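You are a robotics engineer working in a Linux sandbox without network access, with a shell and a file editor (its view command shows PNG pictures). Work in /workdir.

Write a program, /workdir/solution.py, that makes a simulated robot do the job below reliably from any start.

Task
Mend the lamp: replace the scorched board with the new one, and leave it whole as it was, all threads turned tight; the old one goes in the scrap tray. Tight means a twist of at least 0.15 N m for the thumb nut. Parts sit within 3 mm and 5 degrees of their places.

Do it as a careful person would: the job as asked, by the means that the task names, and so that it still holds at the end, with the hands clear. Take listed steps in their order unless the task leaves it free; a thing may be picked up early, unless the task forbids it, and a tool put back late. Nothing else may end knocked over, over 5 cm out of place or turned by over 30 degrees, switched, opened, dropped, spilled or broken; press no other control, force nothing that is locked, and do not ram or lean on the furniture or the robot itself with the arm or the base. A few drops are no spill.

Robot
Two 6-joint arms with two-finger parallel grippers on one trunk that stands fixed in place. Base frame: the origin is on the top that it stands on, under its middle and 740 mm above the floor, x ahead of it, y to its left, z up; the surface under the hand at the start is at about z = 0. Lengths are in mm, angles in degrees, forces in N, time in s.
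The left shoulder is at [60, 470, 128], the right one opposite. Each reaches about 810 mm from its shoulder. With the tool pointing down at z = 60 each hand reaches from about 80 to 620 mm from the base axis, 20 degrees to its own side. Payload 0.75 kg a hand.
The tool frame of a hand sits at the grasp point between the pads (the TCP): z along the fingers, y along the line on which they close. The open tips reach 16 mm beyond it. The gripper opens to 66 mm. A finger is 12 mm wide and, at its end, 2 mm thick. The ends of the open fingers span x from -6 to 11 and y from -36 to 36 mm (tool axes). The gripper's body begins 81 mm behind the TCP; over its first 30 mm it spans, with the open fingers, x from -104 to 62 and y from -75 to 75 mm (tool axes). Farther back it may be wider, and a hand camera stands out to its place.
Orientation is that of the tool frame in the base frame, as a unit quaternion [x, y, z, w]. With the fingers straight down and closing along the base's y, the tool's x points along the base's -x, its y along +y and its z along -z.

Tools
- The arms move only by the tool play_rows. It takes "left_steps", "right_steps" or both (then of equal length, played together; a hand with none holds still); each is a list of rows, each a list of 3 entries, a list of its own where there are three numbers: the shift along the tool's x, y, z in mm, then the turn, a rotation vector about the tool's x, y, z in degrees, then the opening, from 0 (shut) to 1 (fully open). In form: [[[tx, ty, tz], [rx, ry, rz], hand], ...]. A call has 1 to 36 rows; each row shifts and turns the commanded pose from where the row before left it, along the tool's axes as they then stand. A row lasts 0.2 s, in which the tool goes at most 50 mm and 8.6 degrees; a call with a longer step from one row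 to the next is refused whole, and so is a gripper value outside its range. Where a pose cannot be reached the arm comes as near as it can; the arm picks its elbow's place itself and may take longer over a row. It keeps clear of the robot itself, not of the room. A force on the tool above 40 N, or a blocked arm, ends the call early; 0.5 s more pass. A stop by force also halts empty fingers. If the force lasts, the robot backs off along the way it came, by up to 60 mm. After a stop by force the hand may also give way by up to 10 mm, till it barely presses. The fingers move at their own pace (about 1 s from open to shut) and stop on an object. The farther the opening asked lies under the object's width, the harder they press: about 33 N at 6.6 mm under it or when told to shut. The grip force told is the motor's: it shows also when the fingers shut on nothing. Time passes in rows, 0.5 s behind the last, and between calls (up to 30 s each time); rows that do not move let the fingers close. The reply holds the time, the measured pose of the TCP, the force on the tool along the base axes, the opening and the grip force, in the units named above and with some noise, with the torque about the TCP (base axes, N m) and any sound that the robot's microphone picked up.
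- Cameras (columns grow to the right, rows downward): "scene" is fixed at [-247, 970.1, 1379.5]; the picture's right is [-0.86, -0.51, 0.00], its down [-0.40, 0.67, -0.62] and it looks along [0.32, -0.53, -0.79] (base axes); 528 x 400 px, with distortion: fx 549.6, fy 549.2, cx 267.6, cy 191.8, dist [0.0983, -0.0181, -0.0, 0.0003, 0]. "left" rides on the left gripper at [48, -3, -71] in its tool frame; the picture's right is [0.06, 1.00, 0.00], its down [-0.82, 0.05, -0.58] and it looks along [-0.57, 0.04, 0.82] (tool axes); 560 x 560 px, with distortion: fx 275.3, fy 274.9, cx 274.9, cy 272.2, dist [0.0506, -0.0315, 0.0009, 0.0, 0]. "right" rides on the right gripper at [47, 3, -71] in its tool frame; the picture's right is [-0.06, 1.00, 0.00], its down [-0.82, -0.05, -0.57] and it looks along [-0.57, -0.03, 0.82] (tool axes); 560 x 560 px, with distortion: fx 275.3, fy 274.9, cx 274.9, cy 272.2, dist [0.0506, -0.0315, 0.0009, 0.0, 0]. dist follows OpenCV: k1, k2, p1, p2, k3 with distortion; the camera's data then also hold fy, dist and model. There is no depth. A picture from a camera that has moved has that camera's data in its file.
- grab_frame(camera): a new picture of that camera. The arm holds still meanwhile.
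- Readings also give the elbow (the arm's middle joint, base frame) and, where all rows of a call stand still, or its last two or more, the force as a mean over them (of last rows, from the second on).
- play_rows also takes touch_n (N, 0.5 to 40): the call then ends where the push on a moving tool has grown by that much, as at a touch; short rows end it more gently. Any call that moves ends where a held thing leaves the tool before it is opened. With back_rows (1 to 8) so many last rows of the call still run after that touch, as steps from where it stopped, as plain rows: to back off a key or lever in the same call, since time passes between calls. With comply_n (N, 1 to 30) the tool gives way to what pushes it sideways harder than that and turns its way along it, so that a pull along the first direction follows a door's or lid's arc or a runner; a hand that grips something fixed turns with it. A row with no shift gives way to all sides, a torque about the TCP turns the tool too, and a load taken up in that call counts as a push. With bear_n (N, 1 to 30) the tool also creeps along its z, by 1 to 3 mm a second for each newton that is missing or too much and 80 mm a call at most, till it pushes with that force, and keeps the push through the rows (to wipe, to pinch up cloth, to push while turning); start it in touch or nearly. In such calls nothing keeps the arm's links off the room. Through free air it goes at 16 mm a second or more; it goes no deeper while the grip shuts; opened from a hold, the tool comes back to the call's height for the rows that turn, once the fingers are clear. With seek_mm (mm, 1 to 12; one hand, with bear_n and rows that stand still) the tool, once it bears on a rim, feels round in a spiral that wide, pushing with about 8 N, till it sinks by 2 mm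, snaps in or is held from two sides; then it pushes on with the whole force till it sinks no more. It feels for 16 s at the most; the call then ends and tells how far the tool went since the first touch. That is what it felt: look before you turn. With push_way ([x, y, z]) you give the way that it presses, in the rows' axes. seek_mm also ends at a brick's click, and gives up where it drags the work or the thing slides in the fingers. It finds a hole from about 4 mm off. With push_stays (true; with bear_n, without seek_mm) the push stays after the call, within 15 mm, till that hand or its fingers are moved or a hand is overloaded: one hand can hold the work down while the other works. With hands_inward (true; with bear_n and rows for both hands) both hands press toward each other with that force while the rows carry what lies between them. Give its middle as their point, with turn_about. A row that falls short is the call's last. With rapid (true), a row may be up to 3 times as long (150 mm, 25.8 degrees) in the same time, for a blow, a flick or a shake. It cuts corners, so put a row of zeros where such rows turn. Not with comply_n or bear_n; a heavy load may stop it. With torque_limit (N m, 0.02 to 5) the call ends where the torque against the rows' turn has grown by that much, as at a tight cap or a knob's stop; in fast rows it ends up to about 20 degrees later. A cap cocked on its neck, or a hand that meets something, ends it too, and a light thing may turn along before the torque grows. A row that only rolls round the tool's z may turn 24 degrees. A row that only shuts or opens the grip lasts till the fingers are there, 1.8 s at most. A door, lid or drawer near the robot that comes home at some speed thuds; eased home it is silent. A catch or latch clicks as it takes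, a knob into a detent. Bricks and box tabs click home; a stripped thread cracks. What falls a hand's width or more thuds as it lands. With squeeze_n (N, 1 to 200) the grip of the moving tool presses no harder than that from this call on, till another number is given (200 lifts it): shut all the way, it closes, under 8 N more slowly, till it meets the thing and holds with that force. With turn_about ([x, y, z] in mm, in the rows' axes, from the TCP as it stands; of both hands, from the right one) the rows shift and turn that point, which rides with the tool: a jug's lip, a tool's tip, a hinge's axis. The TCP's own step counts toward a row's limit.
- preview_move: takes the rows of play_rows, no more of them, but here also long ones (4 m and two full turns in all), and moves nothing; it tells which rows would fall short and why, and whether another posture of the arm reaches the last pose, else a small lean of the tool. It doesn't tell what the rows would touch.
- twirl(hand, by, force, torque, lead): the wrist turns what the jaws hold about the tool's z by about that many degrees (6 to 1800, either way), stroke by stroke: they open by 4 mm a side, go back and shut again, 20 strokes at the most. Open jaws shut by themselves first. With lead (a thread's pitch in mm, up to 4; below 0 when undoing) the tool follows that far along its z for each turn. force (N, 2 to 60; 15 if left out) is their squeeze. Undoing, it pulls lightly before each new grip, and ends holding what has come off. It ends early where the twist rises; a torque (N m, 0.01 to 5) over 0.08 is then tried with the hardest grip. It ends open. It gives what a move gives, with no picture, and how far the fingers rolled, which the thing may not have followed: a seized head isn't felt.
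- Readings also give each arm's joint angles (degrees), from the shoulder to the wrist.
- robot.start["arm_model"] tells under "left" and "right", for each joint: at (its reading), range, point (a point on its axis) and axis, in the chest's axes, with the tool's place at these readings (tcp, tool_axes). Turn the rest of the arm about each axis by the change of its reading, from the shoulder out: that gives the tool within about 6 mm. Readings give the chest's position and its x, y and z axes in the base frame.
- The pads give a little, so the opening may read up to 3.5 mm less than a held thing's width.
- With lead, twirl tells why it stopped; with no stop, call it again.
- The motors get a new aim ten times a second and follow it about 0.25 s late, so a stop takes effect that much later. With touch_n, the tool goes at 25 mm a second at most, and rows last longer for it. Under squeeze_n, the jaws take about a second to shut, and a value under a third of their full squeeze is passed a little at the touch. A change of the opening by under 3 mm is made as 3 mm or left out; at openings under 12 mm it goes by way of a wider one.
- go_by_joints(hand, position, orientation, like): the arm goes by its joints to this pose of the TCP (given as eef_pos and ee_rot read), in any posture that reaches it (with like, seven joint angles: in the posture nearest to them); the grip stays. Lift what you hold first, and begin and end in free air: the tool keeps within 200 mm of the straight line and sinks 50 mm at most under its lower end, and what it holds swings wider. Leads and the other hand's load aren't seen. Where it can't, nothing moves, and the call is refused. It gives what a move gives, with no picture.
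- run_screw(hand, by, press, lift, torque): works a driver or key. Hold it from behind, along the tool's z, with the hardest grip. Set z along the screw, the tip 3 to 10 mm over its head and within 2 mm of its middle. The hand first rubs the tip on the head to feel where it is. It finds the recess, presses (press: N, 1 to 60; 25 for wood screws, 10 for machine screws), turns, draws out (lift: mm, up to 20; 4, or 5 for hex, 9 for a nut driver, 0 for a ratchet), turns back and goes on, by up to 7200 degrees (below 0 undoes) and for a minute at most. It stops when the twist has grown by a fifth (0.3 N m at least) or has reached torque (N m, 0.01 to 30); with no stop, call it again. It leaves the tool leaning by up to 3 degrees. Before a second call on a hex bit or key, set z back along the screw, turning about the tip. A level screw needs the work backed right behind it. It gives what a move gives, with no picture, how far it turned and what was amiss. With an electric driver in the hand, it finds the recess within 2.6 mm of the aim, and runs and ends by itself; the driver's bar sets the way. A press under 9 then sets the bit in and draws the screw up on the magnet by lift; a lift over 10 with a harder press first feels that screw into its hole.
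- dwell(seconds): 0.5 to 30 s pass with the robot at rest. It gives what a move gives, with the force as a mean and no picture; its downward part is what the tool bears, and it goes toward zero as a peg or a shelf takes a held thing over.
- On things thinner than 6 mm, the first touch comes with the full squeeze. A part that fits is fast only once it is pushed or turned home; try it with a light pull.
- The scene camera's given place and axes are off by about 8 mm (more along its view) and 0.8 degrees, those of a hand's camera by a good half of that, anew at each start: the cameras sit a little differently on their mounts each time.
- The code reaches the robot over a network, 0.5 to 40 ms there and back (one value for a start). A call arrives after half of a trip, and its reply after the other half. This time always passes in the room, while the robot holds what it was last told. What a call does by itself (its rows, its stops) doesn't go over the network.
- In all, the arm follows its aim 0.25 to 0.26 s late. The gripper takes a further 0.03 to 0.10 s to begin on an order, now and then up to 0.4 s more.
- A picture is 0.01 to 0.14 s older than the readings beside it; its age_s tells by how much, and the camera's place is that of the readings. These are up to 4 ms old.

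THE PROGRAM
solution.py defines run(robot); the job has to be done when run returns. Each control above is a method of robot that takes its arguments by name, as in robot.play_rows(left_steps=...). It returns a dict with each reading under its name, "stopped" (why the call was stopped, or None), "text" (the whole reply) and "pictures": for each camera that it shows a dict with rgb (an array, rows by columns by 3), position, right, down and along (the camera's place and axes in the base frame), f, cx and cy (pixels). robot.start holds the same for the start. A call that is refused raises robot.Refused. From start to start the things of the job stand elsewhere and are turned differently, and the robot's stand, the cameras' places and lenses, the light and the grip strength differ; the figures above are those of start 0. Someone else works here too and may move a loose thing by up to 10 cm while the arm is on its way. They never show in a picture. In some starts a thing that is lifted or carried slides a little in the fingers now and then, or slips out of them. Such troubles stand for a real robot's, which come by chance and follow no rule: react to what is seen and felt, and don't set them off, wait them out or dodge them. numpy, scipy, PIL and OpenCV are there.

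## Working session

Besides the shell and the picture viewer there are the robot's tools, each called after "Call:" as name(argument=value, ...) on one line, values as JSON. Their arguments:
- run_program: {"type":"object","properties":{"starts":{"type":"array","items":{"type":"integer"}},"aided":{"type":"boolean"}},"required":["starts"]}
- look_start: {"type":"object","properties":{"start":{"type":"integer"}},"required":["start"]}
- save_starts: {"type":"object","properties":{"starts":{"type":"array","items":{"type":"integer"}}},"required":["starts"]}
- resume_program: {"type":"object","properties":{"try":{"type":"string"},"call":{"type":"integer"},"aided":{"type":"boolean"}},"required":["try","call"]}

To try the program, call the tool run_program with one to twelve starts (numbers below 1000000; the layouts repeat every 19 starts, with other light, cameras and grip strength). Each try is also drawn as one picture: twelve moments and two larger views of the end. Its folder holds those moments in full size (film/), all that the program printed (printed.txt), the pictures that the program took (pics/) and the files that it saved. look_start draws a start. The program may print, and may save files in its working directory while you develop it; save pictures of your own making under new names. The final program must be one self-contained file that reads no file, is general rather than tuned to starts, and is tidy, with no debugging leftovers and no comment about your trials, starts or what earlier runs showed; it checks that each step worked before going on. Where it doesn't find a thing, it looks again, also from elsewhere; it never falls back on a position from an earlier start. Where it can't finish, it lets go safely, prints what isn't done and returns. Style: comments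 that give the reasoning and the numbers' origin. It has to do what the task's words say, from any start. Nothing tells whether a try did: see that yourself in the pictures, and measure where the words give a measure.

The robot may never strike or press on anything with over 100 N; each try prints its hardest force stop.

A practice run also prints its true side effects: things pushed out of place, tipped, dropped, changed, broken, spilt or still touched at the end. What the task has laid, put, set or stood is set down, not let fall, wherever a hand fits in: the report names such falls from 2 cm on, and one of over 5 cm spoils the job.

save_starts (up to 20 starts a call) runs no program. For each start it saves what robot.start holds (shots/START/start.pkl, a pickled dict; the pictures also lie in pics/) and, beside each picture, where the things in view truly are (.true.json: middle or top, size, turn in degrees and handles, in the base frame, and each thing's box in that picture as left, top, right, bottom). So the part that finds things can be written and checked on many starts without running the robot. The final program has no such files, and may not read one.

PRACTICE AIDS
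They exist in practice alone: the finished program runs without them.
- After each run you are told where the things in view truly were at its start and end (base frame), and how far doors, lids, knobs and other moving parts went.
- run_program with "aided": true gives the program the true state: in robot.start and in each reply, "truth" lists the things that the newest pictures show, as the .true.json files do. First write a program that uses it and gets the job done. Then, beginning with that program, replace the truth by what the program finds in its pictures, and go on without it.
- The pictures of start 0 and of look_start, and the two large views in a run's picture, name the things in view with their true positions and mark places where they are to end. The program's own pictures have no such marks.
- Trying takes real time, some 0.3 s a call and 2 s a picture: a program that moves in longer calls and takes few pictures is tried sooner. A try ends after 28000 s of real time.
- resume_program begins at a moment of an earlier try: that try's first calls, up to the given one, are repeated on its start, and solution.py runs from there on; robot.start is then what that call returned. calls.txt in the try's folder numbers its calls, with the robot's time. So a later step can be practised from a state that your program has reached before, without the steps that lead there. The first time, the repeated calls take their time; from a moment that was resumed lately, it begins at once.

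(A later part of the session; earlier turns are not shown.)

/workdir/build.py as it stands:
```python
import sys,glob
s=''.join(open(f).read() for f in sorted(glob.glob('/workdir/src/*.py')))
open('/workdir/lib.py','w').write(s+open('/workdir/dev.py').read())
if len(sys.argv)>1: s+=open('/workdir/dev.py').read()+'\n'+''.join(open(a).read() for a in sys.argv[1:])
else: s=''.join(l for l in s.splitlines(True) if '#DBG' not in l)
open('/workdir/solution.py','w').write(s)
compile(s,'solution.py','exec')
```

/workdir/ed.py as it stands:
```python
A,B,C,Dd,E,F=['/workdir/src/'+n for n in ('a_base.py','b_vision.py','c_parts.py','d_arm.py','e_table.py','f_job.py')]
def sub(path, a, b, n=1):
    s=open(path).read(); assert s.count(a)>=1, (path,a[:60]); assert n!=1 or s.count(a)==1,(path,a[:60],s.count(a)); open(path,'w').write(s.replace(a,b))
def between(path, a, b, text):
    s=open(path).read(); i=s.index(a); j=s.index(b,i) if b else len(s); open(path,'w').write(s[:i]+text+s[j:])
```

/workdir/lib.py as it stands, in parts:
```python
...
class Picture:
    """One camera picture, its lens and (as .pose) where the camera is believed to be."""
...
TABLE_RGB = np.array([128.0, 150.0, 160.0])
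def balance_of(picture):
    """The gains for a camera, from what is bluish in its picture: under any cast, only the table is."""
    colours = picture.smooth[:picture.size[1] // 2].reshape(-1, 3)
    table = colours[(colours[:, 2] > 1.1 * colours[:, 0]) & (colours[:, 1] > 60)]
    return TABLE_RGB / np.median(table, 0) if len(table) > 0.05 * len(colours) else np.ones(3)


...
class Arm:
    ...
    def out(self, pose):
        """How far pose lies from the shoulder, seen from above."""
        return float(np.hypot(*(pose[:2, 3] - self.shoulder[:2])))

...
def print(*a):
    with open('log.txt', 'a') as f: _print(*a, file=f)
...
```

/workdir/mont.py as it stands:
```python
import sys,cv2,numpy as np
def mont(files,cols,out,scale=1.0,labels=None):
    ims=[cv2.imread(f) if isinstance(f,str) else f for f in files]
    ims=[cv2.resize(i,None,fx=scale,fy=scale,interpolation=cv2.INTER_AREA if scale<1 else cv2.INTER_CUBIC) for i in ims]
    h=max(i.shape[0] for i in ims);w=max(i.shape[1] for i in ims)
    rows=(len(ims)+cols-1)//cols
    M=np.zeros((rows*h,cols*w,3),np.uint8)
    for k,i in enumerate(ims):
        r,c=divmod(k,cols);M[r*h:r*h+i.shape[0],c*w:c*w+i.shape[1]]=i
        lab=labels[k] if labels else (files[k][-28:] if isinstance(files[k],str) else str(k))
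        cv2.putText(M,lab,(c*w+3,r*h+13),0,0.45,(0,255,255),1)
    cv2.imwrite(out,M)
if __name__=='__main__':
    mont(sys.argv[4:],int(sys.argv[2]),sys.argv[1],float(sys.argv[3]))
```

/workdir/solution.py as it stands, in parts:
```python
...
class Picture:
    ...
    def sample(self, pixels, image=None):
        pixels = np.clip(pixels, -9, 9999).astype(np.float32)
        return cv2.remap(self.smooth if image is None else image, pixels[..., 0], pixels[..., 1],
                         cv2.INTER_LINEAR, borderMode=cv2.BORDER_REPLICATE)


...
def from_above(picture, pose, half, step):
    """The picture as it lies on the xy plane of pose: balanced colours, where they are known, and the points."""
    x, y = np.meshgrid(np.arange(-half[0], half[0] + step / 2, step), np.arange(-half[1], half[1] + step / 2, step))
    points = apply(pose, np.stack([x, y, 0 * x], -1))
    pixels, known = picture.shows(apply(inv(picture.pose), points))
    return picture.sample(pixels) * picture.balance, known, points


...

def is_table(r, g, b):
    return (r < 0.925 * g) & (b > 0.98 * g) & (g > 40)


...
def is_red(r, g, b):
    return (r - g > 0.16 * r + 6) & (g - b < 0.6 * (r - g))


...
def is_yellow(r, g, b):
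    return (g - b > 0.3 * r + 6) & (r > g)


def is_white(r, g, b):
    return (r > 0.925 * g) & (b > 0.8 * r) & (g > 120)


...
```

View /workdir/runs/073_start310/film.png

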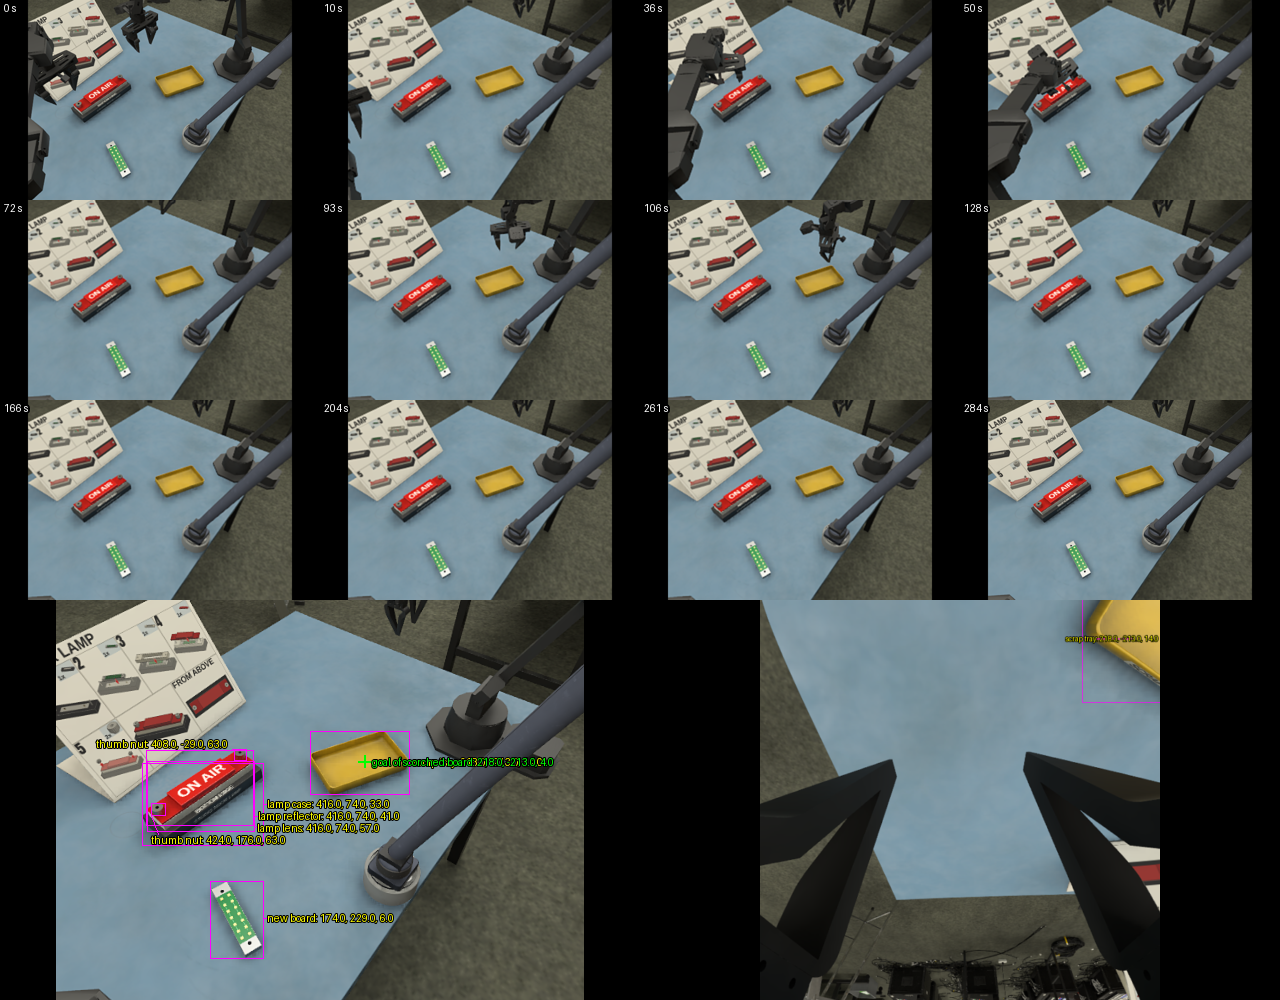

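View /workdir/runs/073_start315/film.png

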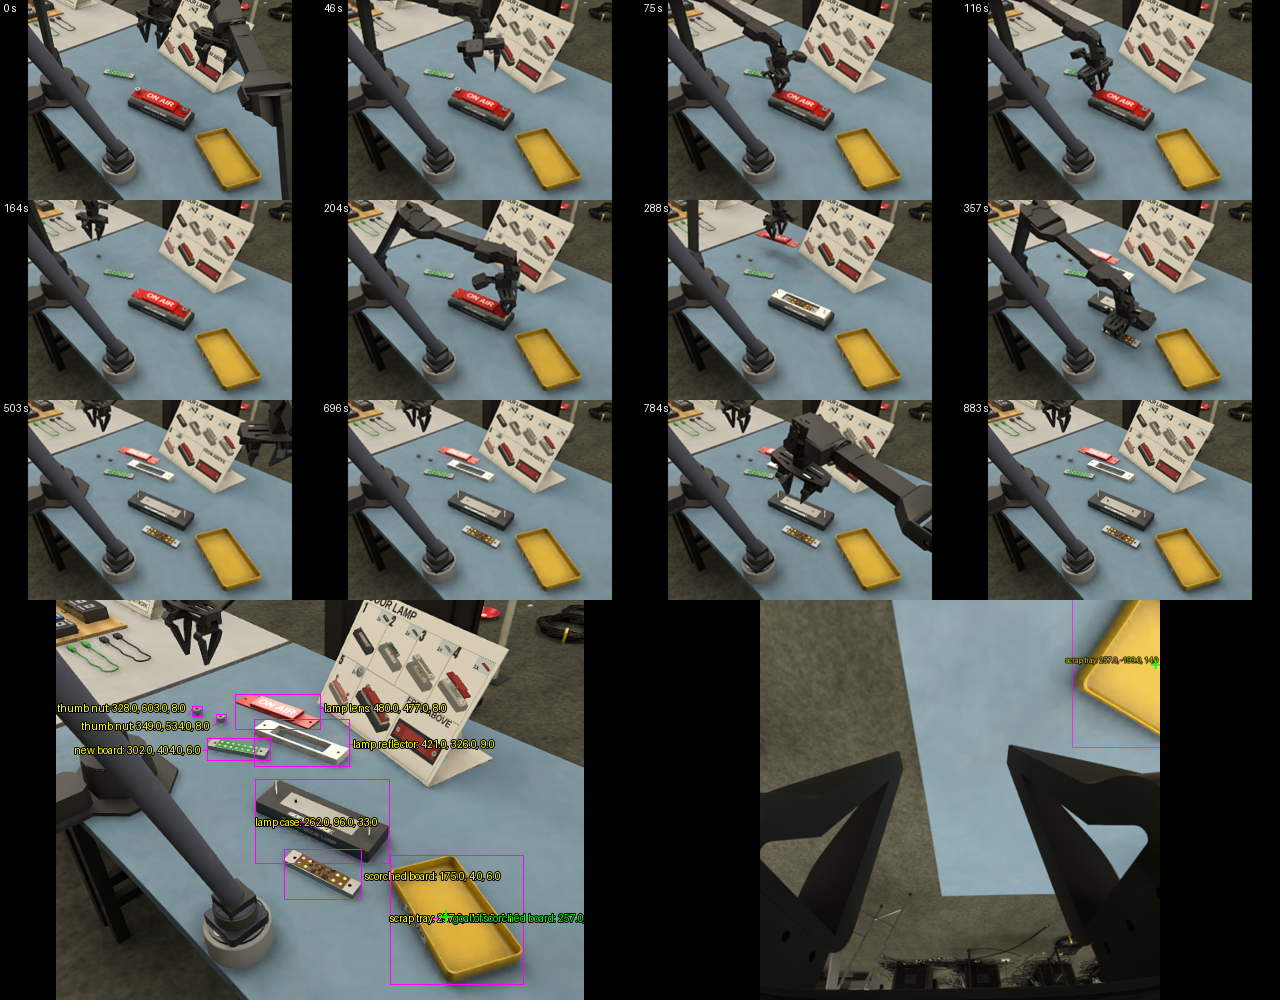

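```bash
cd /workdir && python3 mont.py v/a.png 4 0.55 $(ls runs/073_start310/pics/0{09,11,13,16,18,20,23,25,27,30,32,35}_left.png) && python3 mont.py v/b.png 4 0.55 $(ls runs/073_start315/pics/{291,293,295,298,310,312,319,324,327,330,332,334}_right.png)
```

```text
(no output)
```

View /workdir/v/a.png

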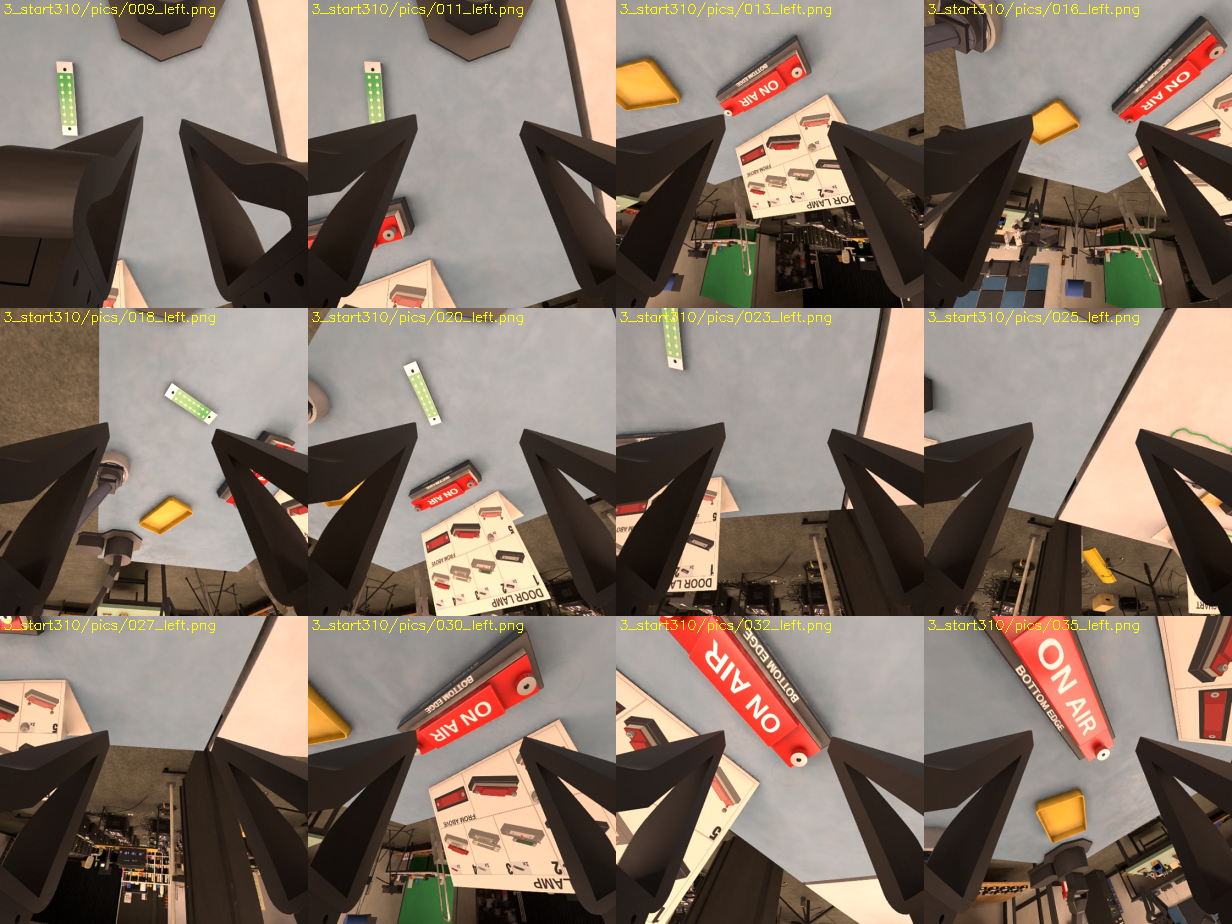

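View /workdir/v/b.png

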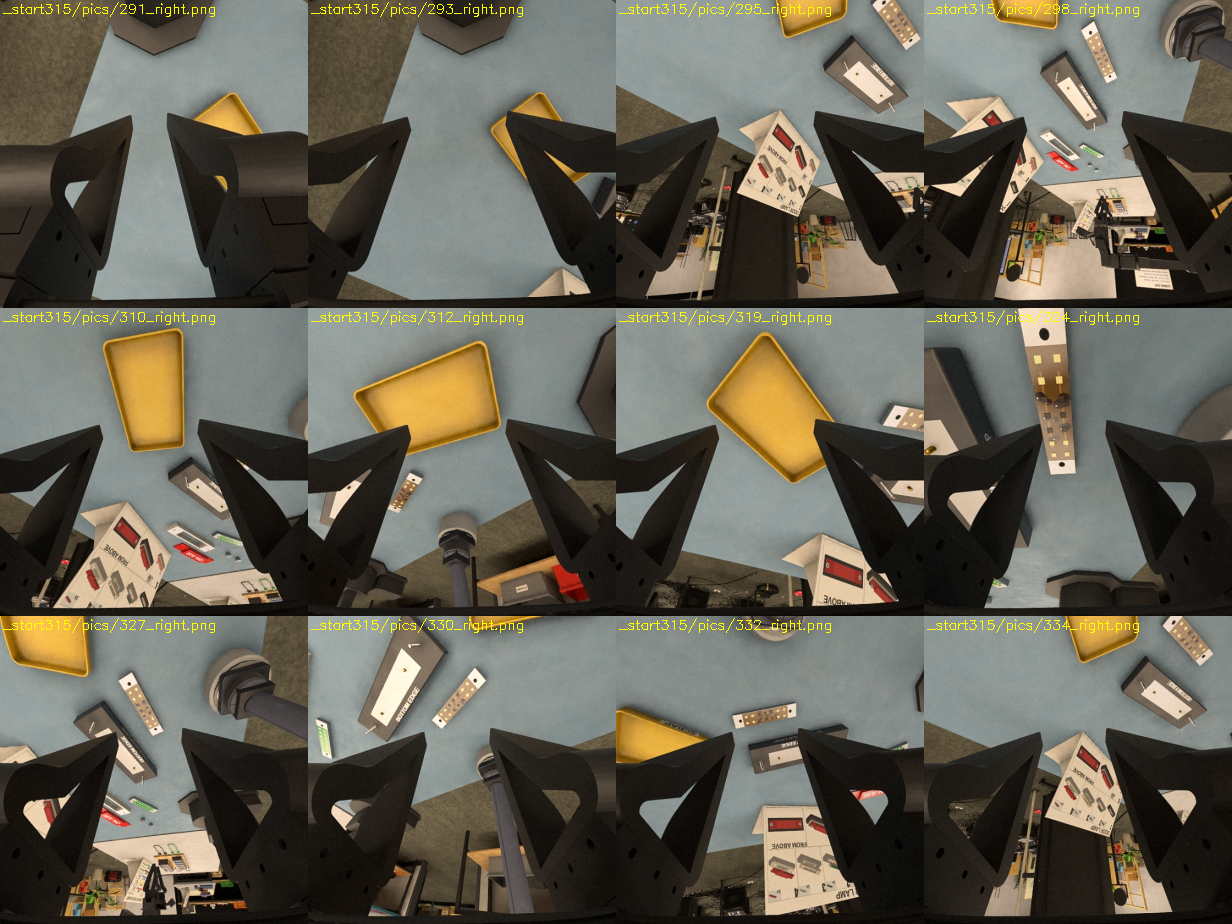

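```bash
cd /workdir && cat > t40.py <<'E'
from lib import *
import glob, json, os
def first_views():
    seen=set()
    for run in sorted(glob.glob('runs/0[2-7]*_start*')):
        start=run.split('start')[1]
        for side in ('left','right'):
            fs=sorted(glob.glob(run+'/pics/*_%s.png'%side), key=lambda n:int(os.path.basename(n).split('_')[0]))
            if len(fs)<3 or not os.path.basename(fs[0]).startswith('000') or (start,side) in seen: continue
            if side=='left' and int(os.path.basename(fs[1]).split('_')[0])>12: continue
            seen.add((start,side)); yield start,side,fs[2]
def load(n):
    d=json.load(open(n[:-3]+'json')); d['rgb']=cv2.imread(n)[:,:,::-1].copy(); return Picture(d)
if __name__=='__main__':
    rows=[]
    for start,side,n in first_views():
        p=load(n); c=p.smooth[:280].reshape(-1,3); c=c[c[:,1]>60]
        ratio=c[:,2]/c[:,0]
        rows.append((np.median(ratio),start,side,np.percentile(ratio,[30,50,70,90]),np.median(c,0),((ratio>1.1).sum()/280/560),TABLE_RGB/balance_of(p)))
    rows.sort(key=lambda r:r[0]); print(len(rows))
    for r in rows[:22]+rows[-5:]: print(r[1],r[2],r[3],r[4].round(),round(r[5],2),r[6].round())
E
python3 build.py >/dev/null; python3 t40.py; python3 build.py full.py
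```

```text
267
310 left [0.92 0.94 0.95 0.96] [169. 164. 160.] 0.0 [128. 150. 160.]
315 right [0.66 1.02 1.04 1.06] [125. 133. 130.] 0.0 [128. 150. 160.]
199 left [1.08 1.09 1.1  1.12] [119. 131. 130.] 0.31 [114. 128. 127.]
262 right [0.72 1.12 1.14 1.16] [130. 142. 142.] 0.46 [136. 150. 157.]
204 left [1.13 1.14 1.15 1.17] [147. 161. 168.] 0.74 [148. 162. 170.]
265 right [0.75 1.14 1.17 1.18] [151. 172. 175.] 0.52 [158. 180. 185.]
305 right [1.13 1.15 1.16 1.17] [145. 163. 167.] 0.8 [146. 164. 168.]
278 left [1.14 1.15 1.16 1.17] [145. 163. 167.] 0.78 [146. 164. 168.]
223 right [0.73 1.15 1.18 1.21] [119. 135. 138.] 0.45 [123. 140. 146.]
14 left [1.14 1.15 1.17 1.18] [140. 157. 162.] 0.75 [141. 158. 163.]
272 left [1.14 1.16 1.17 1.19] [157. 177. 183.] 0.65 [157. 177. 183.]
284 right [0.75 1.16 1.18 1.2 ] [137. 159. 162.] 0.48 [145. 167. 171.]
250 right [1.06 1.16 1.18 1.2 ] [139. 157. 163.] 0.62 [141. 160. 166.]
3 left [1.15 1.16 1.18 1.19] [128. 148. 150.] 0.77 [129. 148. 151.]
260 left [1.15 1.16 1.18 1.19] [128. 146. 150.] 0.81 [129. 147. 151.]
4 right [0.84 1.17 1.19 1.21] [164. 184. 192.] 0.52 [170. 190. 203.]
199 right [0.76 1.17 1.19 1.22] [147. 170. 171.] 0.53 [149. 173. 179.]
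207 right [0.84 1.17 1.19 1.21] [124. 141. 147.] 0.59 [127. 145. 152.]
302 right [1.07 1.17 1.19 1.21] [136. 157. 160.] 0.58 [138. 160. 164.]
313 right [0.84 1.17 1.19 1.22] [132. 152. 153.] 0.56 [133. 154. 160.]
235 right [1.16 1.18 1.19 1.21] [149. 170. 176.] 0.75 [150. 172. 178.]
8 left [1.17 1.18 1.19 1.2 ] [127. 145. 150.] 0.74 [127. 145. 150.]
208 left [1.36 1.37 1.39 1.41] [122. 148. 167.] 0.79 [122. 149. 168.]
215 right [1.35 1.37 1.39 1.42] [107. 133. 147.] 0.66 [107. 134. 149.]
212 right [1.27 1.38 1.4  1.42] [119. 151. 167.] 0.62 [122. 154. 170.]
249 right [1.37 1.39 1.4  1.43] [117. 145. 162.] 0.73 [117. 146. 163.]
304 left [1.43 1.45 1.46 1.48] [103. 133. 149.] 0.81 [103. 133. 149.]
```

Call:
run_program(starts=[315], aided=true)

```text
start 315: the program ran to its end; ended at 864 s after 530 calls; force stops 0; side effects: none; picture: runs/074_start315/film.png
truly, at the start (base frame, mm): lamp case middle [263.0, 96.0, 33.0], turned -77.0 degrees; new board middle [302.0, 404.0, 6.0], turned 119.0 degrees; lamp reflector middle [263.0, 96.0, 41.0], turned -77.0 degrees; lamp lens middle [263.0, 96.0, 57.0], turned -77.0 degrees; thumb nut middle [240.0, 197.0, 63.0], turned -77.0 degrees; thumb nut middle [285.0, -4.0, 63.0], turned -77.0 degrees; scrap tray top [257.0, -199.0, 4.0], turned -116.0 degrees; scrap tray middle [257.0, -199.0, 14.0], turned -116.0 degrees; leaflet middle [634.0, 209.0, 133.0], turned -101.0 degrees
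truly, at the end (base frame, mm): lamp case middle [262.0, 96.0, 33.0], turned -78.0 degrees; new board middle [302.0, 404.0, 6.0], turned 119.0 degrees; lamp reflector middle [421.0, 327.0, 9.0], turned -78.0 degrees; lamp lens middle [479.0, 476.0, 8.0], turned -77.0 degrees; thumb nut middle [328.0, 604.0, 8.0], turned -110.0 degrees; thumb nut middle [349.0, 534.0, 8.0], turned -121.0 degrees; scorched board middle [176.0, 4.0, 6.0], turned -78.0 degrees; scrap tray top [257.0, -199.0, 4.0], turned -116.0 degrees; scrap tray middle [257.0, -199.0, 14.0], turned -116.0 degrees
```

```bash
cd /workdir; python3 - <<'E'
from ed import *
sub(B,'''    """The gains for a camera, from what is bluish in its picture: under any cast, only the table is."""
    colours = picture.smooth[:picture.size[1] // 2].reshape(-1, 3)
    table = colours[(colours[:, 2] > 1.1 * colours[:, 0]) & (colours[:, 1] > 60)]
    return TABLE_RGB / np.median(table, 0) if len(table) > 0.05 * len(colours) else np.ones(3)
''','''    """The gains for a camera, from a picture that is largely table: under any cast, that is the bluest in it."""
    colours = picture.smooth[:picture.size[1] // 2].reshape(-1, 3)
    colours = colours[colours[:, 1] > 0.5 * np.percentile(colours[:, 1], 70)]  # not the fingers
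    blueness = colours[:, 2] / (colours[:, 0] + 1)
    return TABLE_RGB / np.median(colours[blueness > 0.92 * np.percentile(blueness, 80)], 0)  # white has 0.8 of it
''')
E
python3 build.py; cat > t41.py <<'E'
from t40 import *
def old(p):
    c = p.smooth[:280].reshape(-1, 3); t = c[(c[:, 2] > 1.1 * c[:, 0]) & (c[:, 1] > 60)]
    return TABLE_RGB / np.median(t, 0) if len(t) > 0.05 * len(c) else np.ones(3)
rows=[]
for start,side,n in first_views():
    p=load(n); a,b=TABLE_RGB/old(p),TABLE_RGB/balance_of(p); rows.append((abs(a-b).max(),start,side,a.round(),b.round()))
rows.sort(key=lambda r:-r[0])
for r in rows[:10]: print(*r)
import mont
def classes(n,bal):
    p=load(n); rgb=balanced(p.smooth,bal) if 'balanced' in globals() else p.smooth*bal; r,g,b=np.moveaxis(rgb,-1,0); out=np.zeros(rgb.shape,np.uint8)
    for f,c in ((is_table,(160,90,0)),(is_white,(255,255,255)),(is_yellow,(0,220,220)),(is_green,(0,200,0)),(is_red,(0,0,255))): out[f(r,g,b)]=c
    return out
ims=[]
for run,side,ref,ns in (('073_start310','left','011',('013','018','020','025','030','035')),('073_start315','right','293',('295','298','310','324','327','330'))):
    bal=balance_of(load('runs/%s/pics/%s_%s.png'%(run,ref,side)))
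    ims+=[classes('runs/%s/pics/%s_%s.png'%(run,k,side),bal) for k in ns]
mont.mont(ims,4,'v/a.png',0.55)
E
python3 t41.py
```

```text
40.884002685546875 310 left [128. 150. 160.] [169. 164. 160.]
23.878814697265625 315 right [128. 150. 160.] [130. 139. 136.]
4.491172790527358 199 left [114. 128. 127.] [119. 131. 130.]
0.3918609619140625 225 left [121. 149. 161.] [122. 149. 161.]
0.3121337890625 229 left [131. 160. 177.] [131. 160. 178.]
0.29656982421875 244 left [148. 178. 193.] [149. 178. 193.]
0.2739562988281534 269 left [180. 207. 214.] [180. 207. 214.]
0.2732086181640625 279 right [152. 185. 203.] [152. 185. 203.]
0.2592315673828125 321 left [122. 148. 163.] [123. 148. 163.]
0.24853515625005684 320 left [114. 139. 153.] [114. 139. 154.]
```

View /workdir/v/a.png

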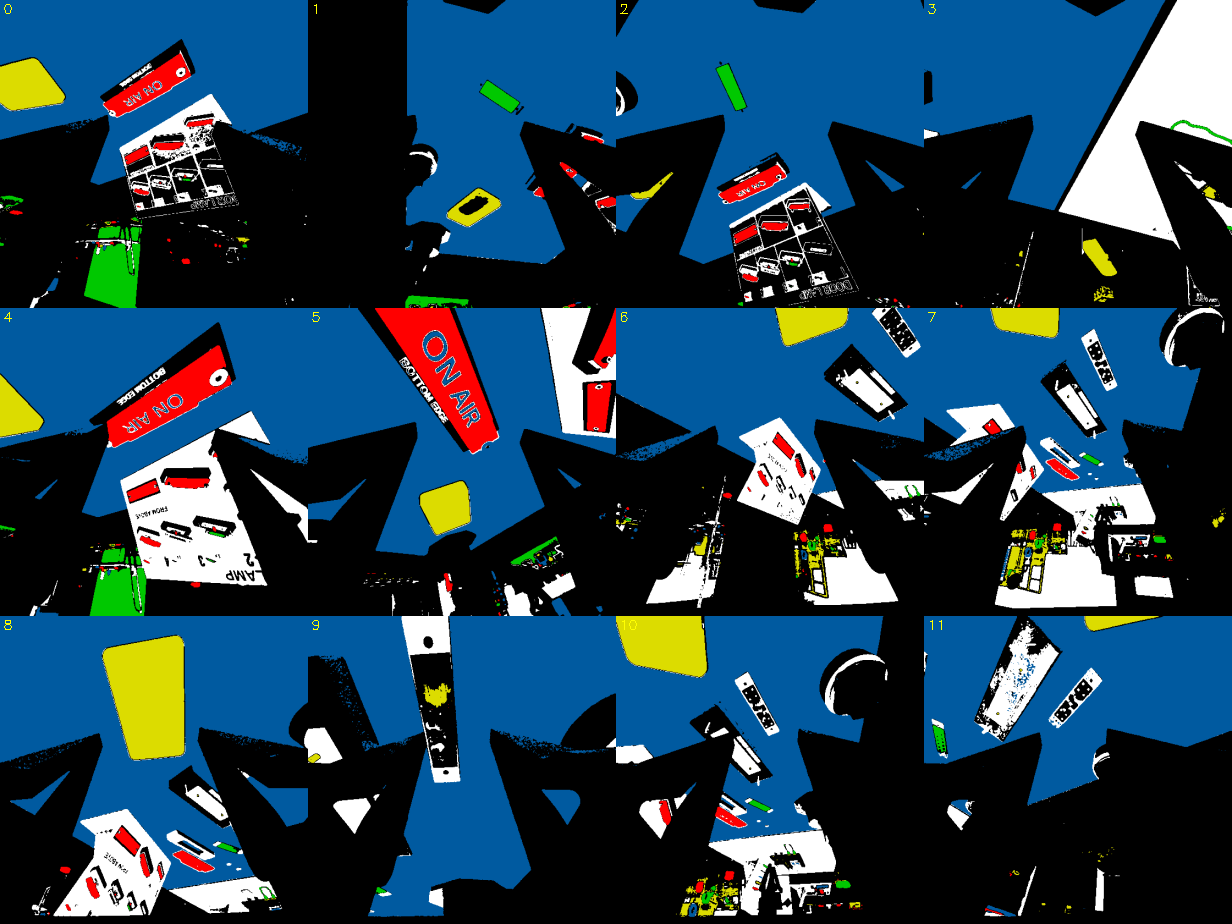

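```bash
cd /workdir && python3 - <<'E'
from ed import *
sub(B,'''    return picture.sample(pixels) * picture.balance, known, points
''','''    return balanced(picture.sample(pixels), picture.balance), known, points
''')
sub(B,'''def is_table(r, g, b):''','''def balanced(colours, gains):
    """A channel that the camera has clipped counts as the brightest; else a cast would turn white into table."""
    scaled = colours * gains
    return np.where(colours > 248, scaled.max(-1, keepdims=True), scaled)


def is_table(r, g, b):''')
sub(B,"(g - b > 0.3 * r + 6) & (r > g)","(g - b > 0.3 * r + 6) & (r >= g)")
E
python3 build.py; grep -n "balance" solution.py; python3 t41.py | head -0; cat > t42.py <<'E'
from t40 import *
# how much does the clipping rule change the classes, over survey pictures of all past tries?
rows=[]
for start,side,n in first_views():
    bal=balance_of(load(n)); run=os.path.dirname(n)
    fs=sorted(glob.glob(run+'/*_%s.png'%side), key=lambda n:int(os.path.basename(n).split('_')[0]))[3:15:2]
    d=np.zeros(4); clip=0
    for f in fs:
        s=load(f).smooth[:280]; a=np.moveaxis(s*bal,-1,0); b=np.moveaxis(balanced(s,bal),-1,0)
        d+=[(is_table(*a)&~is_table(*b)).mean(),(~is_table(*a)&is_table(*b)).mean(),(is_red(*a)!=is_red(*b)).mean(),(is_white(*a)&~is_white(*b)).mean()]; clip+=(s>248).any(-1).mean()
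    rows.append((d.max()/len(fs),start,side,(100*d/len(fs)).round(2),round(100*clip/len(fs),1),(TABLE_RGB/bal).round()))
rows.sort(key=lambda r:-r[0])
for r in rows[:12]: print(*r[1:])
E
python3 t41.py >/dev/null; python3 t42.py
```

```text
139:        self.balance = np.ones(3)
308:    """The picture as it lies on the xy plane of pose: balanced colours, where they are known, and the points."""
312:    return balanced(picture.sample(pixels), picture.balance), known, points
315:# Each camera's brightness and cast are balanced so that the blue-grey table top reads as this.
319:def balance_of(picture):
327:def balanced(colours, gains):
592:        self.mount_firmness, self.balance = None, np.ones(3)
800:        picture.pose, picture.balance = picture.hand @ self.mount, self.balance
821:                self.balance = balance_of(pictures[1])
310 left [0.55 0.   0.   0.  ] 12.1 [169. 164. 160.]
272 left [0.   0.   0.   0.01] 2.8 [157. 177. 183.]
278 left [0.   0.   0.   0.01] 3.1 [146. 164. 168.]
4 right [0.   0.   0.   0.01] 12.1 [170. 190. 203.]
282 left [0. 0. 0. 0.] 1.3 [133. 151. 161.]
208 right [0. 0. 0. 0.] 6.8 [165. 190. 203.]
13 left [0. 0. 0. 0.] 5.7 [159. 185. 193.]
269 left [0. 0. 0. 0.] 12.2 [180. 207. 214.]
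314 left [0. 0. 0. 0.] 4.9 [149. 172. 183.]
245 right [0. 0. 0. 0.] 0.7 [126. 145. 154.]
291 left [0. 0. 0. 0.] 0.6 [136. 156. 164.]
306 left [0. 0. 0. 0.] 1.0 [131. 152. 159.]Exception ignored on flushing sys.stdout:
BrokenPipeError: [Errno 32] Broken pipe
```

View /workdir/v/a.png

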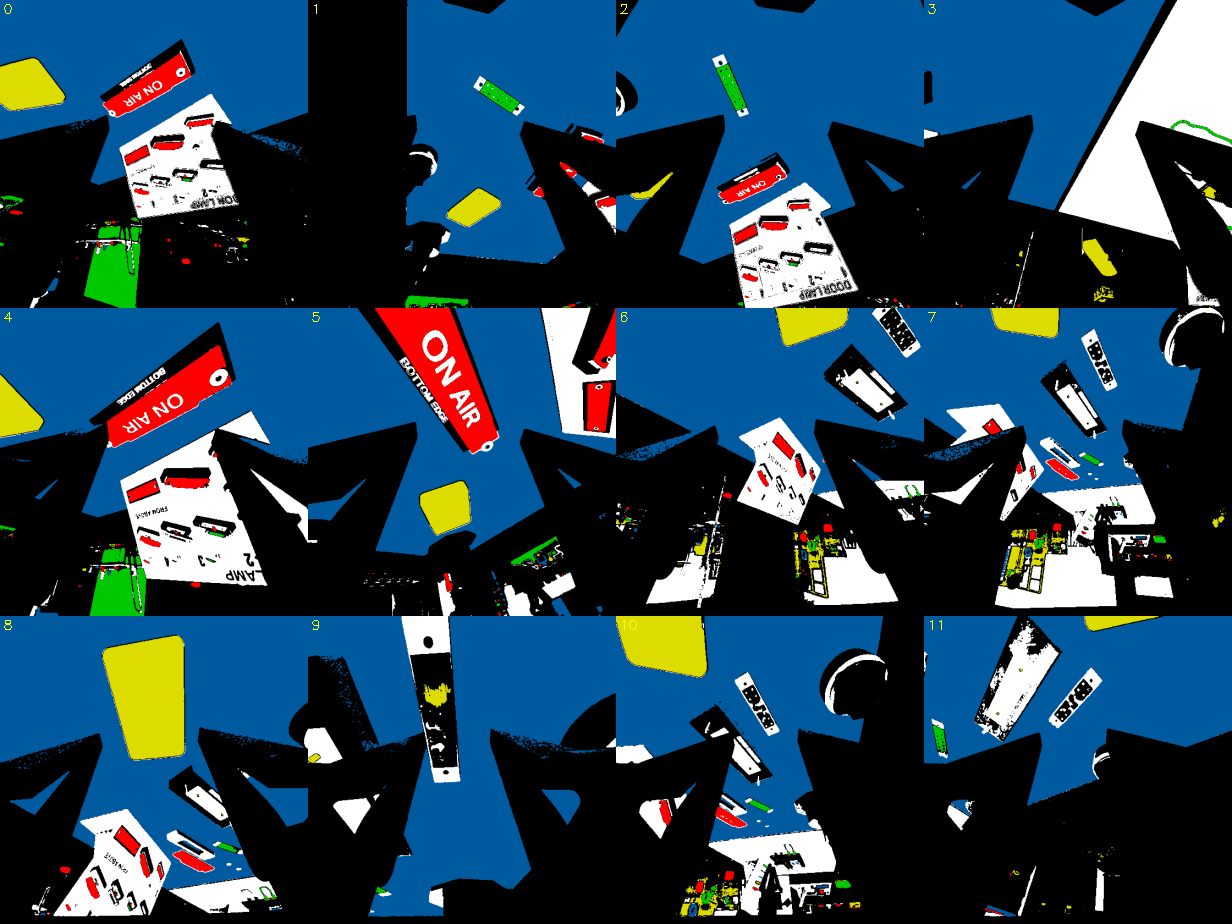

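```bash
cd /workdir; python3 build.py full.py; df -h /workdir | tail -1
```

```text
/dev/vda        252G   17G   65G  21% /
```

Call:
run_program(starts=[310,315], aided=true)

```text
start 310: the program ran to its end; ended at 938 s after 690 calls; force stops 0; side effects: none; picture: runs/075_start310/film.png
truly, at the start (base frame, mm): lamp case middle [416.0, 74.0, 33.0], turned -95.0 degrees; new board middle [174.0, 229.0, 6.0], turned 160.0 degrees; lamp reflector middle [416.0, 74.0, 41.0], turned -95.0 degrees; lamp lens middle [416.0, 74.0, 57.0], turned -95.0 degrees; thumb nut middle [424.0, 176.0, 63.0], turned -95.0 degrees; thumb nut middle [408.0, -29.0, 63.0], turned -95.0 degrees; scrap tray top [218.0, -213.0, 4.0], turned 63.0 degrees; scrap tray middle [218.0, -213.0, 14.0], turned 63.0 degrees; leaflet middle [669.0, -6.0, 133.0], turned -86.0 degrees
truly, at the end (base frame, mm): lamp case middle [418.0, 76.0, 33.0], turned -95.0 degrees; lamp reflector middle [418.0, 75.0, 41.0], turned -95.0 degrees; lamp lens middle [418.0, 75.0, 57.0], turned -95.0 degrees; thumb nut middle [427.0, 178.0, 63.0], turned 154.0 degrees; thumb nut middle [408.0, -27.0, 63.0], turned 125.0 degrees; scorched board middle [218.0, -213.0, 10.0], turned -118.0 degrees; scrap tray top [218.0, -213.0, 4.0], turned 63.0 degrees; scrap tray middle [218.0, -213.0, 14.0], turned 63.0 degrees

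start 315: the program ran to its end; ended at 851 s after 624 calls; force stops 0; side effects: none; picture: runs/075_start315/film.png
truly, at the start (base frame, mm): lamp case middle [263.0, 96.0, 33.0], turned -77.0 degrees; new board middle [302.0, 404.0, 6.0], turned 119.0 degrees; lamp reflector middle [263.0, 96.0, 41.0], turned -77.0 degrees; lamp lens middle [263.0, 96.0, 57.0], turned -77.0 degrees; thumb nut middle [240.0, 197.0, 63.0], turned -77.0 degrees; thumb nut middle [285.0, -4.0, 63.0], turned -77.0 degrees; scrap tray top [257.0, -199.0, 4.0], turned -116.0 degrees; scrap tray middle [257.0, -199.0, 14.0], turned -116.0 degrees; leaflet middle [634.0, 209.0, 133.0], turned -101.0 degrees
truly, at the end (base frame, mm): lamp case middle [256.0, 97.0, 33.0], turned -79.0 degrees; lamp reflector middle [256.0, 98.0, 41.0], turned -80.0 degrees; lamp lens middle [256.0, 97.0, 57.0], turned -79.0 degrees; thumb nut middle [237.0, 199.0, 63.0], turned 147.0 degrees; thumb nut middle [275.0, -4.0, 63.0], turned 129.0 degrees; scorched board middle [257.0, -198.0, 10.0], turned -116.0 degrees; scrap tray top [257.0, -199.0, 4.0], turned -116.0 degrees; scrap tray middle [257.0, -199.0, 14.0], turned -116.0 degrees
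```

Call:
save_starts(starts=[5000,5001,5002,5003,5004,5005,5006,5007,5008,5009,5010,5011,5012,5013,5014,5015,5016,5017,5018,5019])

```text
shots/5000: start.pkl, pics/000_scene.true.json, pics/000_right.true.json, pics/000_left.true.json
shots/5001: start.pkl, pics/000_scene.true.json, pics/000_right.true.json, pics/000_left.true.json
shots/5002: start.pkl, pics/000_scene.true.json, pics/000_right.true.json, pics/000_left.true.json
shots/5003: start.pkl, pics/000_scene.true.json, pics/000_right.true.json, pics/000_left.true.json
shots/5004: start.pkl, pics/000_scene.true.json, pics/000_right.true.json, pics/000_left.true.json
shots/5005: start.pkl, pics/000_scene.true.json, pics/000_right.true.json, pics/000_left.true.json
shots/5006: start.pkl, pics/000_scene.true.json, pics/000_right.true.json, pics/000_left.true.json
shots/5007: start.pkl, pics/000_scene.true.json, pics/000_right.true.json, pics/000_left.true.json
shots/5008: start.pkl, pics/000_scene.true.json, pics/000_right.true.json, pics/000_left.true.json
shots/5009: start.pkl, pics/000_scene.true.json, pics/000_right.true.json, pics/000_left.true.json
shots/5010: start.pkl, pics/000_scene.true.json, pics/000_right.true.json, pics/000_left.true.json
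shots/5011: start.pkl, pics/000_scene.true.json, pics/000_right.true.json, pics/000_left.true.json
shots/5012: start.pkl, pics/000_scene.true.json, pics/000_right.true.json, pics/000_left.true.json
shots/5013: start.pkl, pics/000_scene.true.json, pics/000_right.true.json, pics/000_left.true.json
shots/5014: start.pkl, pics/000_scene.true.json, pics/000_right.true.json, pics/000_left.true.json
shots/5015: start.pkl, pics/000_scene.true.json, pics/000_right.true.json, pics/000_left.true.json
shots/5016: start.pkl, pics/000_scene.true.json, pics/000_right.true.json, pics/000_left.true.json
shots/5017: start.pkl, pics/000_scene.true.json, pics/000_right.true.json, pics/000_left.true.json
shots/5018: start.pkl, pics/000_scene.true.json, pics/000_right.true.json, pics/000_left.true.json
shots/5019: start.pkl, pics/000_scene.true.json, pics/000_right.true.json, pics/000_left.true.json
```

```bash
cd /workdir; grep -hE "Could not|Not done|Traceback|mended" runs/075_*/log.txt; ls shots/5000 shots/5000/pics
```

```text
The lamp is mended.
The lamp is mended.
shots/5000:
pics
start.pkl

shots/5000/pics:
000_left.json
000_left.png
000_left.true.json
000_right.json
000_right.png
000_right.true.json
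000_scene.json
000_scene.png
000_scene.true.json
```

```bash
cd /workdir; python3 build.py; md5sum solution.py
```

```text
1295b9dcf0296549adb36da61168ba71  solution.py
```

Call:
save_starts(starts=[5020,5021,5022,5023,5024,5025,5026,5027,5028,5029,5030,5031,5032,5033,5034,5035,5036,5037,5038,5039])

```text
shots/5020: start.pkl, pics/000_scene.true.json, pics/000_right.true.json, pics/000_left.true.json
shots/5021: start.pkl, pics/000_scene.true.json, pics/000_right.true.json, pics/000_left.true.json
shots/5022: start.pkl, pics/000_scene.true.json, pics/000_right.true.json, pics/000_left.true.json
shots/5023: start.pkl, pics/000_scene.true.json, pics/000_right.true.json, pics/000_left.true.json
shots/5024: start.pkl, pics/000_scene.true.json, pics/000_right.true.json, pics/000_left.true.json
shots/5025: start.pkl, pics/000_scene.true.json, pics/000_right.true.json, pics/000_left.true.json
shots/5026: start.pkl, pics/000_scene.true.json, pics/000_right.true.json, pics/000_left.true.json
shots/5027: start.pkl, pics/000_scene.true.json, pics/000_right.true.json, pics/000_left.true.json
shots/5028: start.pkl, pics/000_scene.true.json, pics/000_right.true.json, pics/000_left.true.json
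shots/5029: start.pkl, pics/000_scene.true.json, pics/000_right.true.json, pics/000_left.true.json
shots/5030: start.pkl, pics/000_scene.true.json, pics/000_right.true.json, pics/000_left.true.json
shots/5031: start.pkl, pics/000_scene.true.json, pics/000_right.true.json, pics/000_left.true.json
shots/5032: start.pkl, pics/000_scene.true.json, pics/000_right.true.json, pics/000_left.true.json
shots/5033: start.pkl, pics/000_scene.true.json, pics/000_right.true.json, pics/000_left.true.json
shots/5034: start.pkl, pics/000_scene.true.json, pics/000_right.true.json, pics/000_left.true.json
shots/5035: start.pkl, pics/000_scene.true.json, pics/000_right.true.json, pics/000_left.true.json
shots/5036: start.pkl, pics/000_scene.true.json, pics/000_right.true.json, pics/000_left.true.json
shots/5037: start.pkl, pics/000_scene.true.json, pics/000_right.true.json, pics/000_left.true.json
shots/5038: start.pkl, pics/000_scene.true.json, pics/000_right.true.json, pics/000_left.true.json
shots/5039: start.pkl, pics/000_scene.true.json, pics/000_right.true.json, pics/000_left.true.json
```

Call:
save_starts(starts=[5040,5041,5042,5043,5044,5045,5046,5047,5048,5049,5050,5051,5052,5053,5054,5055,5056,5057,5058,5059])

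```text
shots/5040: start.pkl, pics/000_scene.true.json, pics/000_right.true.json, pics/000_left.true.json
shots/5041: start.pkl, pics/000_scene.true.json, pics/000_right.true.json, pics/000_left.true.json
shots/5042: start.pkl, pics/000_scene.true.json, pics/000_right.true.json, pics/000_left.true.json
shots/5043: start.pkl, pics/000_scene.true.json, pics/000_right.true.json, pics/000_left.true.json
shots/5044: start.pkl, pics/000_scene.true.json, pics/000_right.true.json, pics/000_left.true.json
shots/5045: start.pkl, pics/000_scene.true.json, pics/000_right.true.json, pics/000_left.true.json
shots/5046: start.pkl, pics/000_scene.true.json, pics/000_right.true.json, pics/000_left.true.json
shots/5047: start.pkl, pics/000_scene.true.json, pics/000_right.true.json, pics/000_left.true.json
shots/5048: start.pkl, pics/000_scene.true.json, pics/000_right.true.json, pics/000_left.true.json
shots/5049: start.pkl, pics/000_scene.true.json, pics/000_right.true.json, pics/000_left.true.json
shots/5050: start.pkl, pics/000_scene.true.json, pics/000_right.true.json, pics/000_left.true.json
shots/5051: start.pkl, pics/000_scene.true.json, pics/000_right.true.json, pics/000_left.true.json
shots/5052: start.pkl, pics/000_scene.true.json, pics/000_right.true.json, pics/000_left.true.json
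shots/5053: start.pkl, pics/000_scene.true.json, pics/000_right.true.json, pics/000_left.true.json
shots/5054: start.pkl, pics/000_scene.true.json, pics/000_right.true.json, pics/000_left.true.json
shots/5055: start.pkl, pics/000_scene.true.json, pics/000_right.true.json, pics/000_left.true.json
shots/5056: start.pkl, pics/000_scene.true.json, pics/000_right.true.json, pics/000_left.true.json
shots/5057: start.pkl, pics/000_scene.true.json, pics/000_right.true.json, pics/000_left.true.json
shots/5058: start.pkl, pics/000_scene.true.json, pics/000_right.true.json, pics/000_left.true.json
shots/5059: start.pkl, pics/000_scene.true.json, pics/000_right.true.json, pics/000_left.true.json
```

Call:
save_starts(starts=[5060,5061,5062,5063,5064,5065,5066,5067,5068,5069,5070,5071,5072,5073,5074,5075,5076,5077,5078,5079])

```text
shots/5060: start.pkl, pics/000_scene.true.json, pics/000_right.true.json, pics/000_left.true.json
shots/5061: start.pkl, pics/000_scene.true.json, pics/000_right.true.json, pics/000_left.true.json
shots/5062: start.pkl, pics/000_scene.true.json, pics/000_right.true.json, pics/000_left.true.json
shots/5063: start.pkl, pics/000_scene.true.json, pics/000_right.true.json, pics/000_left.true.json
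shots/5064: start.pkl, pics/000_scene.true.json, pics/000_right.true.json, pics/000_left.true.json
shots/5065: start.pkl, pics/000_scene.true.json, pics/000_right.true.json, pics/000_left.true.json
shots/5066: start.pkl, pics/000_scene.true.json, pics/000_right.true.json, pics/000_left.true.json
shots/5067: start.pkl, pics/000_scene.true.json, pics/000_right.true.json, pics/000_left.true.json
shots/5068: start.pkl, pics/000_scene.true.json, pics/000_right.true.json, pics/000_left.true.json
shots/5069: start.pkl, pics/000_scene.true.json, pics/000_right.true.json, pics/000_left.true.json
shots/5070: start.pkl, pics/000_scene.true.json, pics/000_right.true.json, pics/000_left.true.json
shots/5071: start.pkl, pics/000_scene.true.json, pics/000_right.true.json, pics/000_left.true.json
shots/5072: start.pkl, pics/000_scene.true.json, pics/000_right.true.json, pics/000_left.true.json
shots/5073: start.pkl, pics/000_scene.true.json, pics/000_right.true.json, pics/000_left.true.json
shots/5074: start.pkl, pics/000_scene.true.json, pics/000_right.true.json, pics/000_left.true.json
shots/5075: start.pkl, pics/000_scene.true.json, pics/000_right.true.json, pics/000_left.true.json
shots/5076: start.pkl, pics/000_scene.true.json, pics/000_right.true.json, pics/000_left.true.json
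shots/5077: start.pkl, pics/000_scene.true.json, pics/000_right.true.json, pics/000_left.true.json
shots/5078: start.pkl, pics/000_scene.true.json, pics/000_right.true.json, pics/000_left.true.json
shots/5079: start.pkl, pics/000_scene.true.json, pics/000_right.true.json, pics/000_left.true.json
```

Call:
save_starts(starts=[5080,5081,5082,5083,5084,5085,5086,5087,5088,5089,5090,5091,5092,5093,5094,5095,5096,5097,5098,5099])

```text
shots/5080: start.pkl, pics/000_scene.true.json, pics/000_right.true.json, pics/000_left.true.json
shots/5081: start.pkl, pics/000_scene.true.json, pics/000_right.true.json, pics/000_left.true.json
shots/5082: start.pkl, pics/000_scene.true.json, pics/000_right.true.json, pics/000_left.true.json
shots/5083: start.pkl, pics/000_scene.true.json, pics/000_right.true.json, pics/000_left.true.json
shots/5084: start.pkl, pics/000_scene.true.json, pics/000_right.true.json, pics/000_left.true.json
shots/5085: start.pkl, pics/000_scene.true.json, pics/000_right.true.json, pics/000_left.true.json
shots/5086: start.pkl, pics/000_scene.true.json, pics/000_right.true.json, pics/000_left.true.json
shots/5087: start.pkl, pics/000_scene.true.json, pics/000_right.true.json, pics/000_left.true.json
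shots/5088: start.pkl, pics/000_scene.true.json, pics/000_right.true.json, pics/000_left.true.json
shots/5089: start.pkl, pics/000_scene.true.json, pics/000_right.true.json, pics/000_left.true.json
shots/5090: start.pkl, pics/000_scene.true.json, pics/000_right.true.json, pics/000_left.true.json
shots/5091: start.pkl, pics/000_scene.true.json, pics/000_right.true.json, pics/000_left.true.json
shots/5092: start.pkl, pics/000_scene.true.json, pics/000_right.true.json, pics/000_left.true.json
shots/5093: start.pkl, pics/000_scene.true.json, pics/000_right.true.json, pics/000_left.true.json
shots/5094: start.pkl, pics/000_scene.true.json, pics/000_right.true.json, pics/000_left.true.json
shots/5095: start.pkl, pics/000_scene.true.json, pics/000_right.true.json, pics/000_left.true.json
shots/5096: start.pkl, pics/000_scene.true.json, pics/000_right.true.json, pics/000_left.true.json
shots/5097: start.pkl, pics/000_scene.true.json, pics/000_right.true.json, pics/000_left.true.json
shots/5098: start.pkl, pics/000_scene.true.json, pics/000_right.true.json, pics/000_left.true.json
shots/5099: start.pkl, pics/000_scene.true.json, pics/000_right.true.json, pics/000_left.true.json
```

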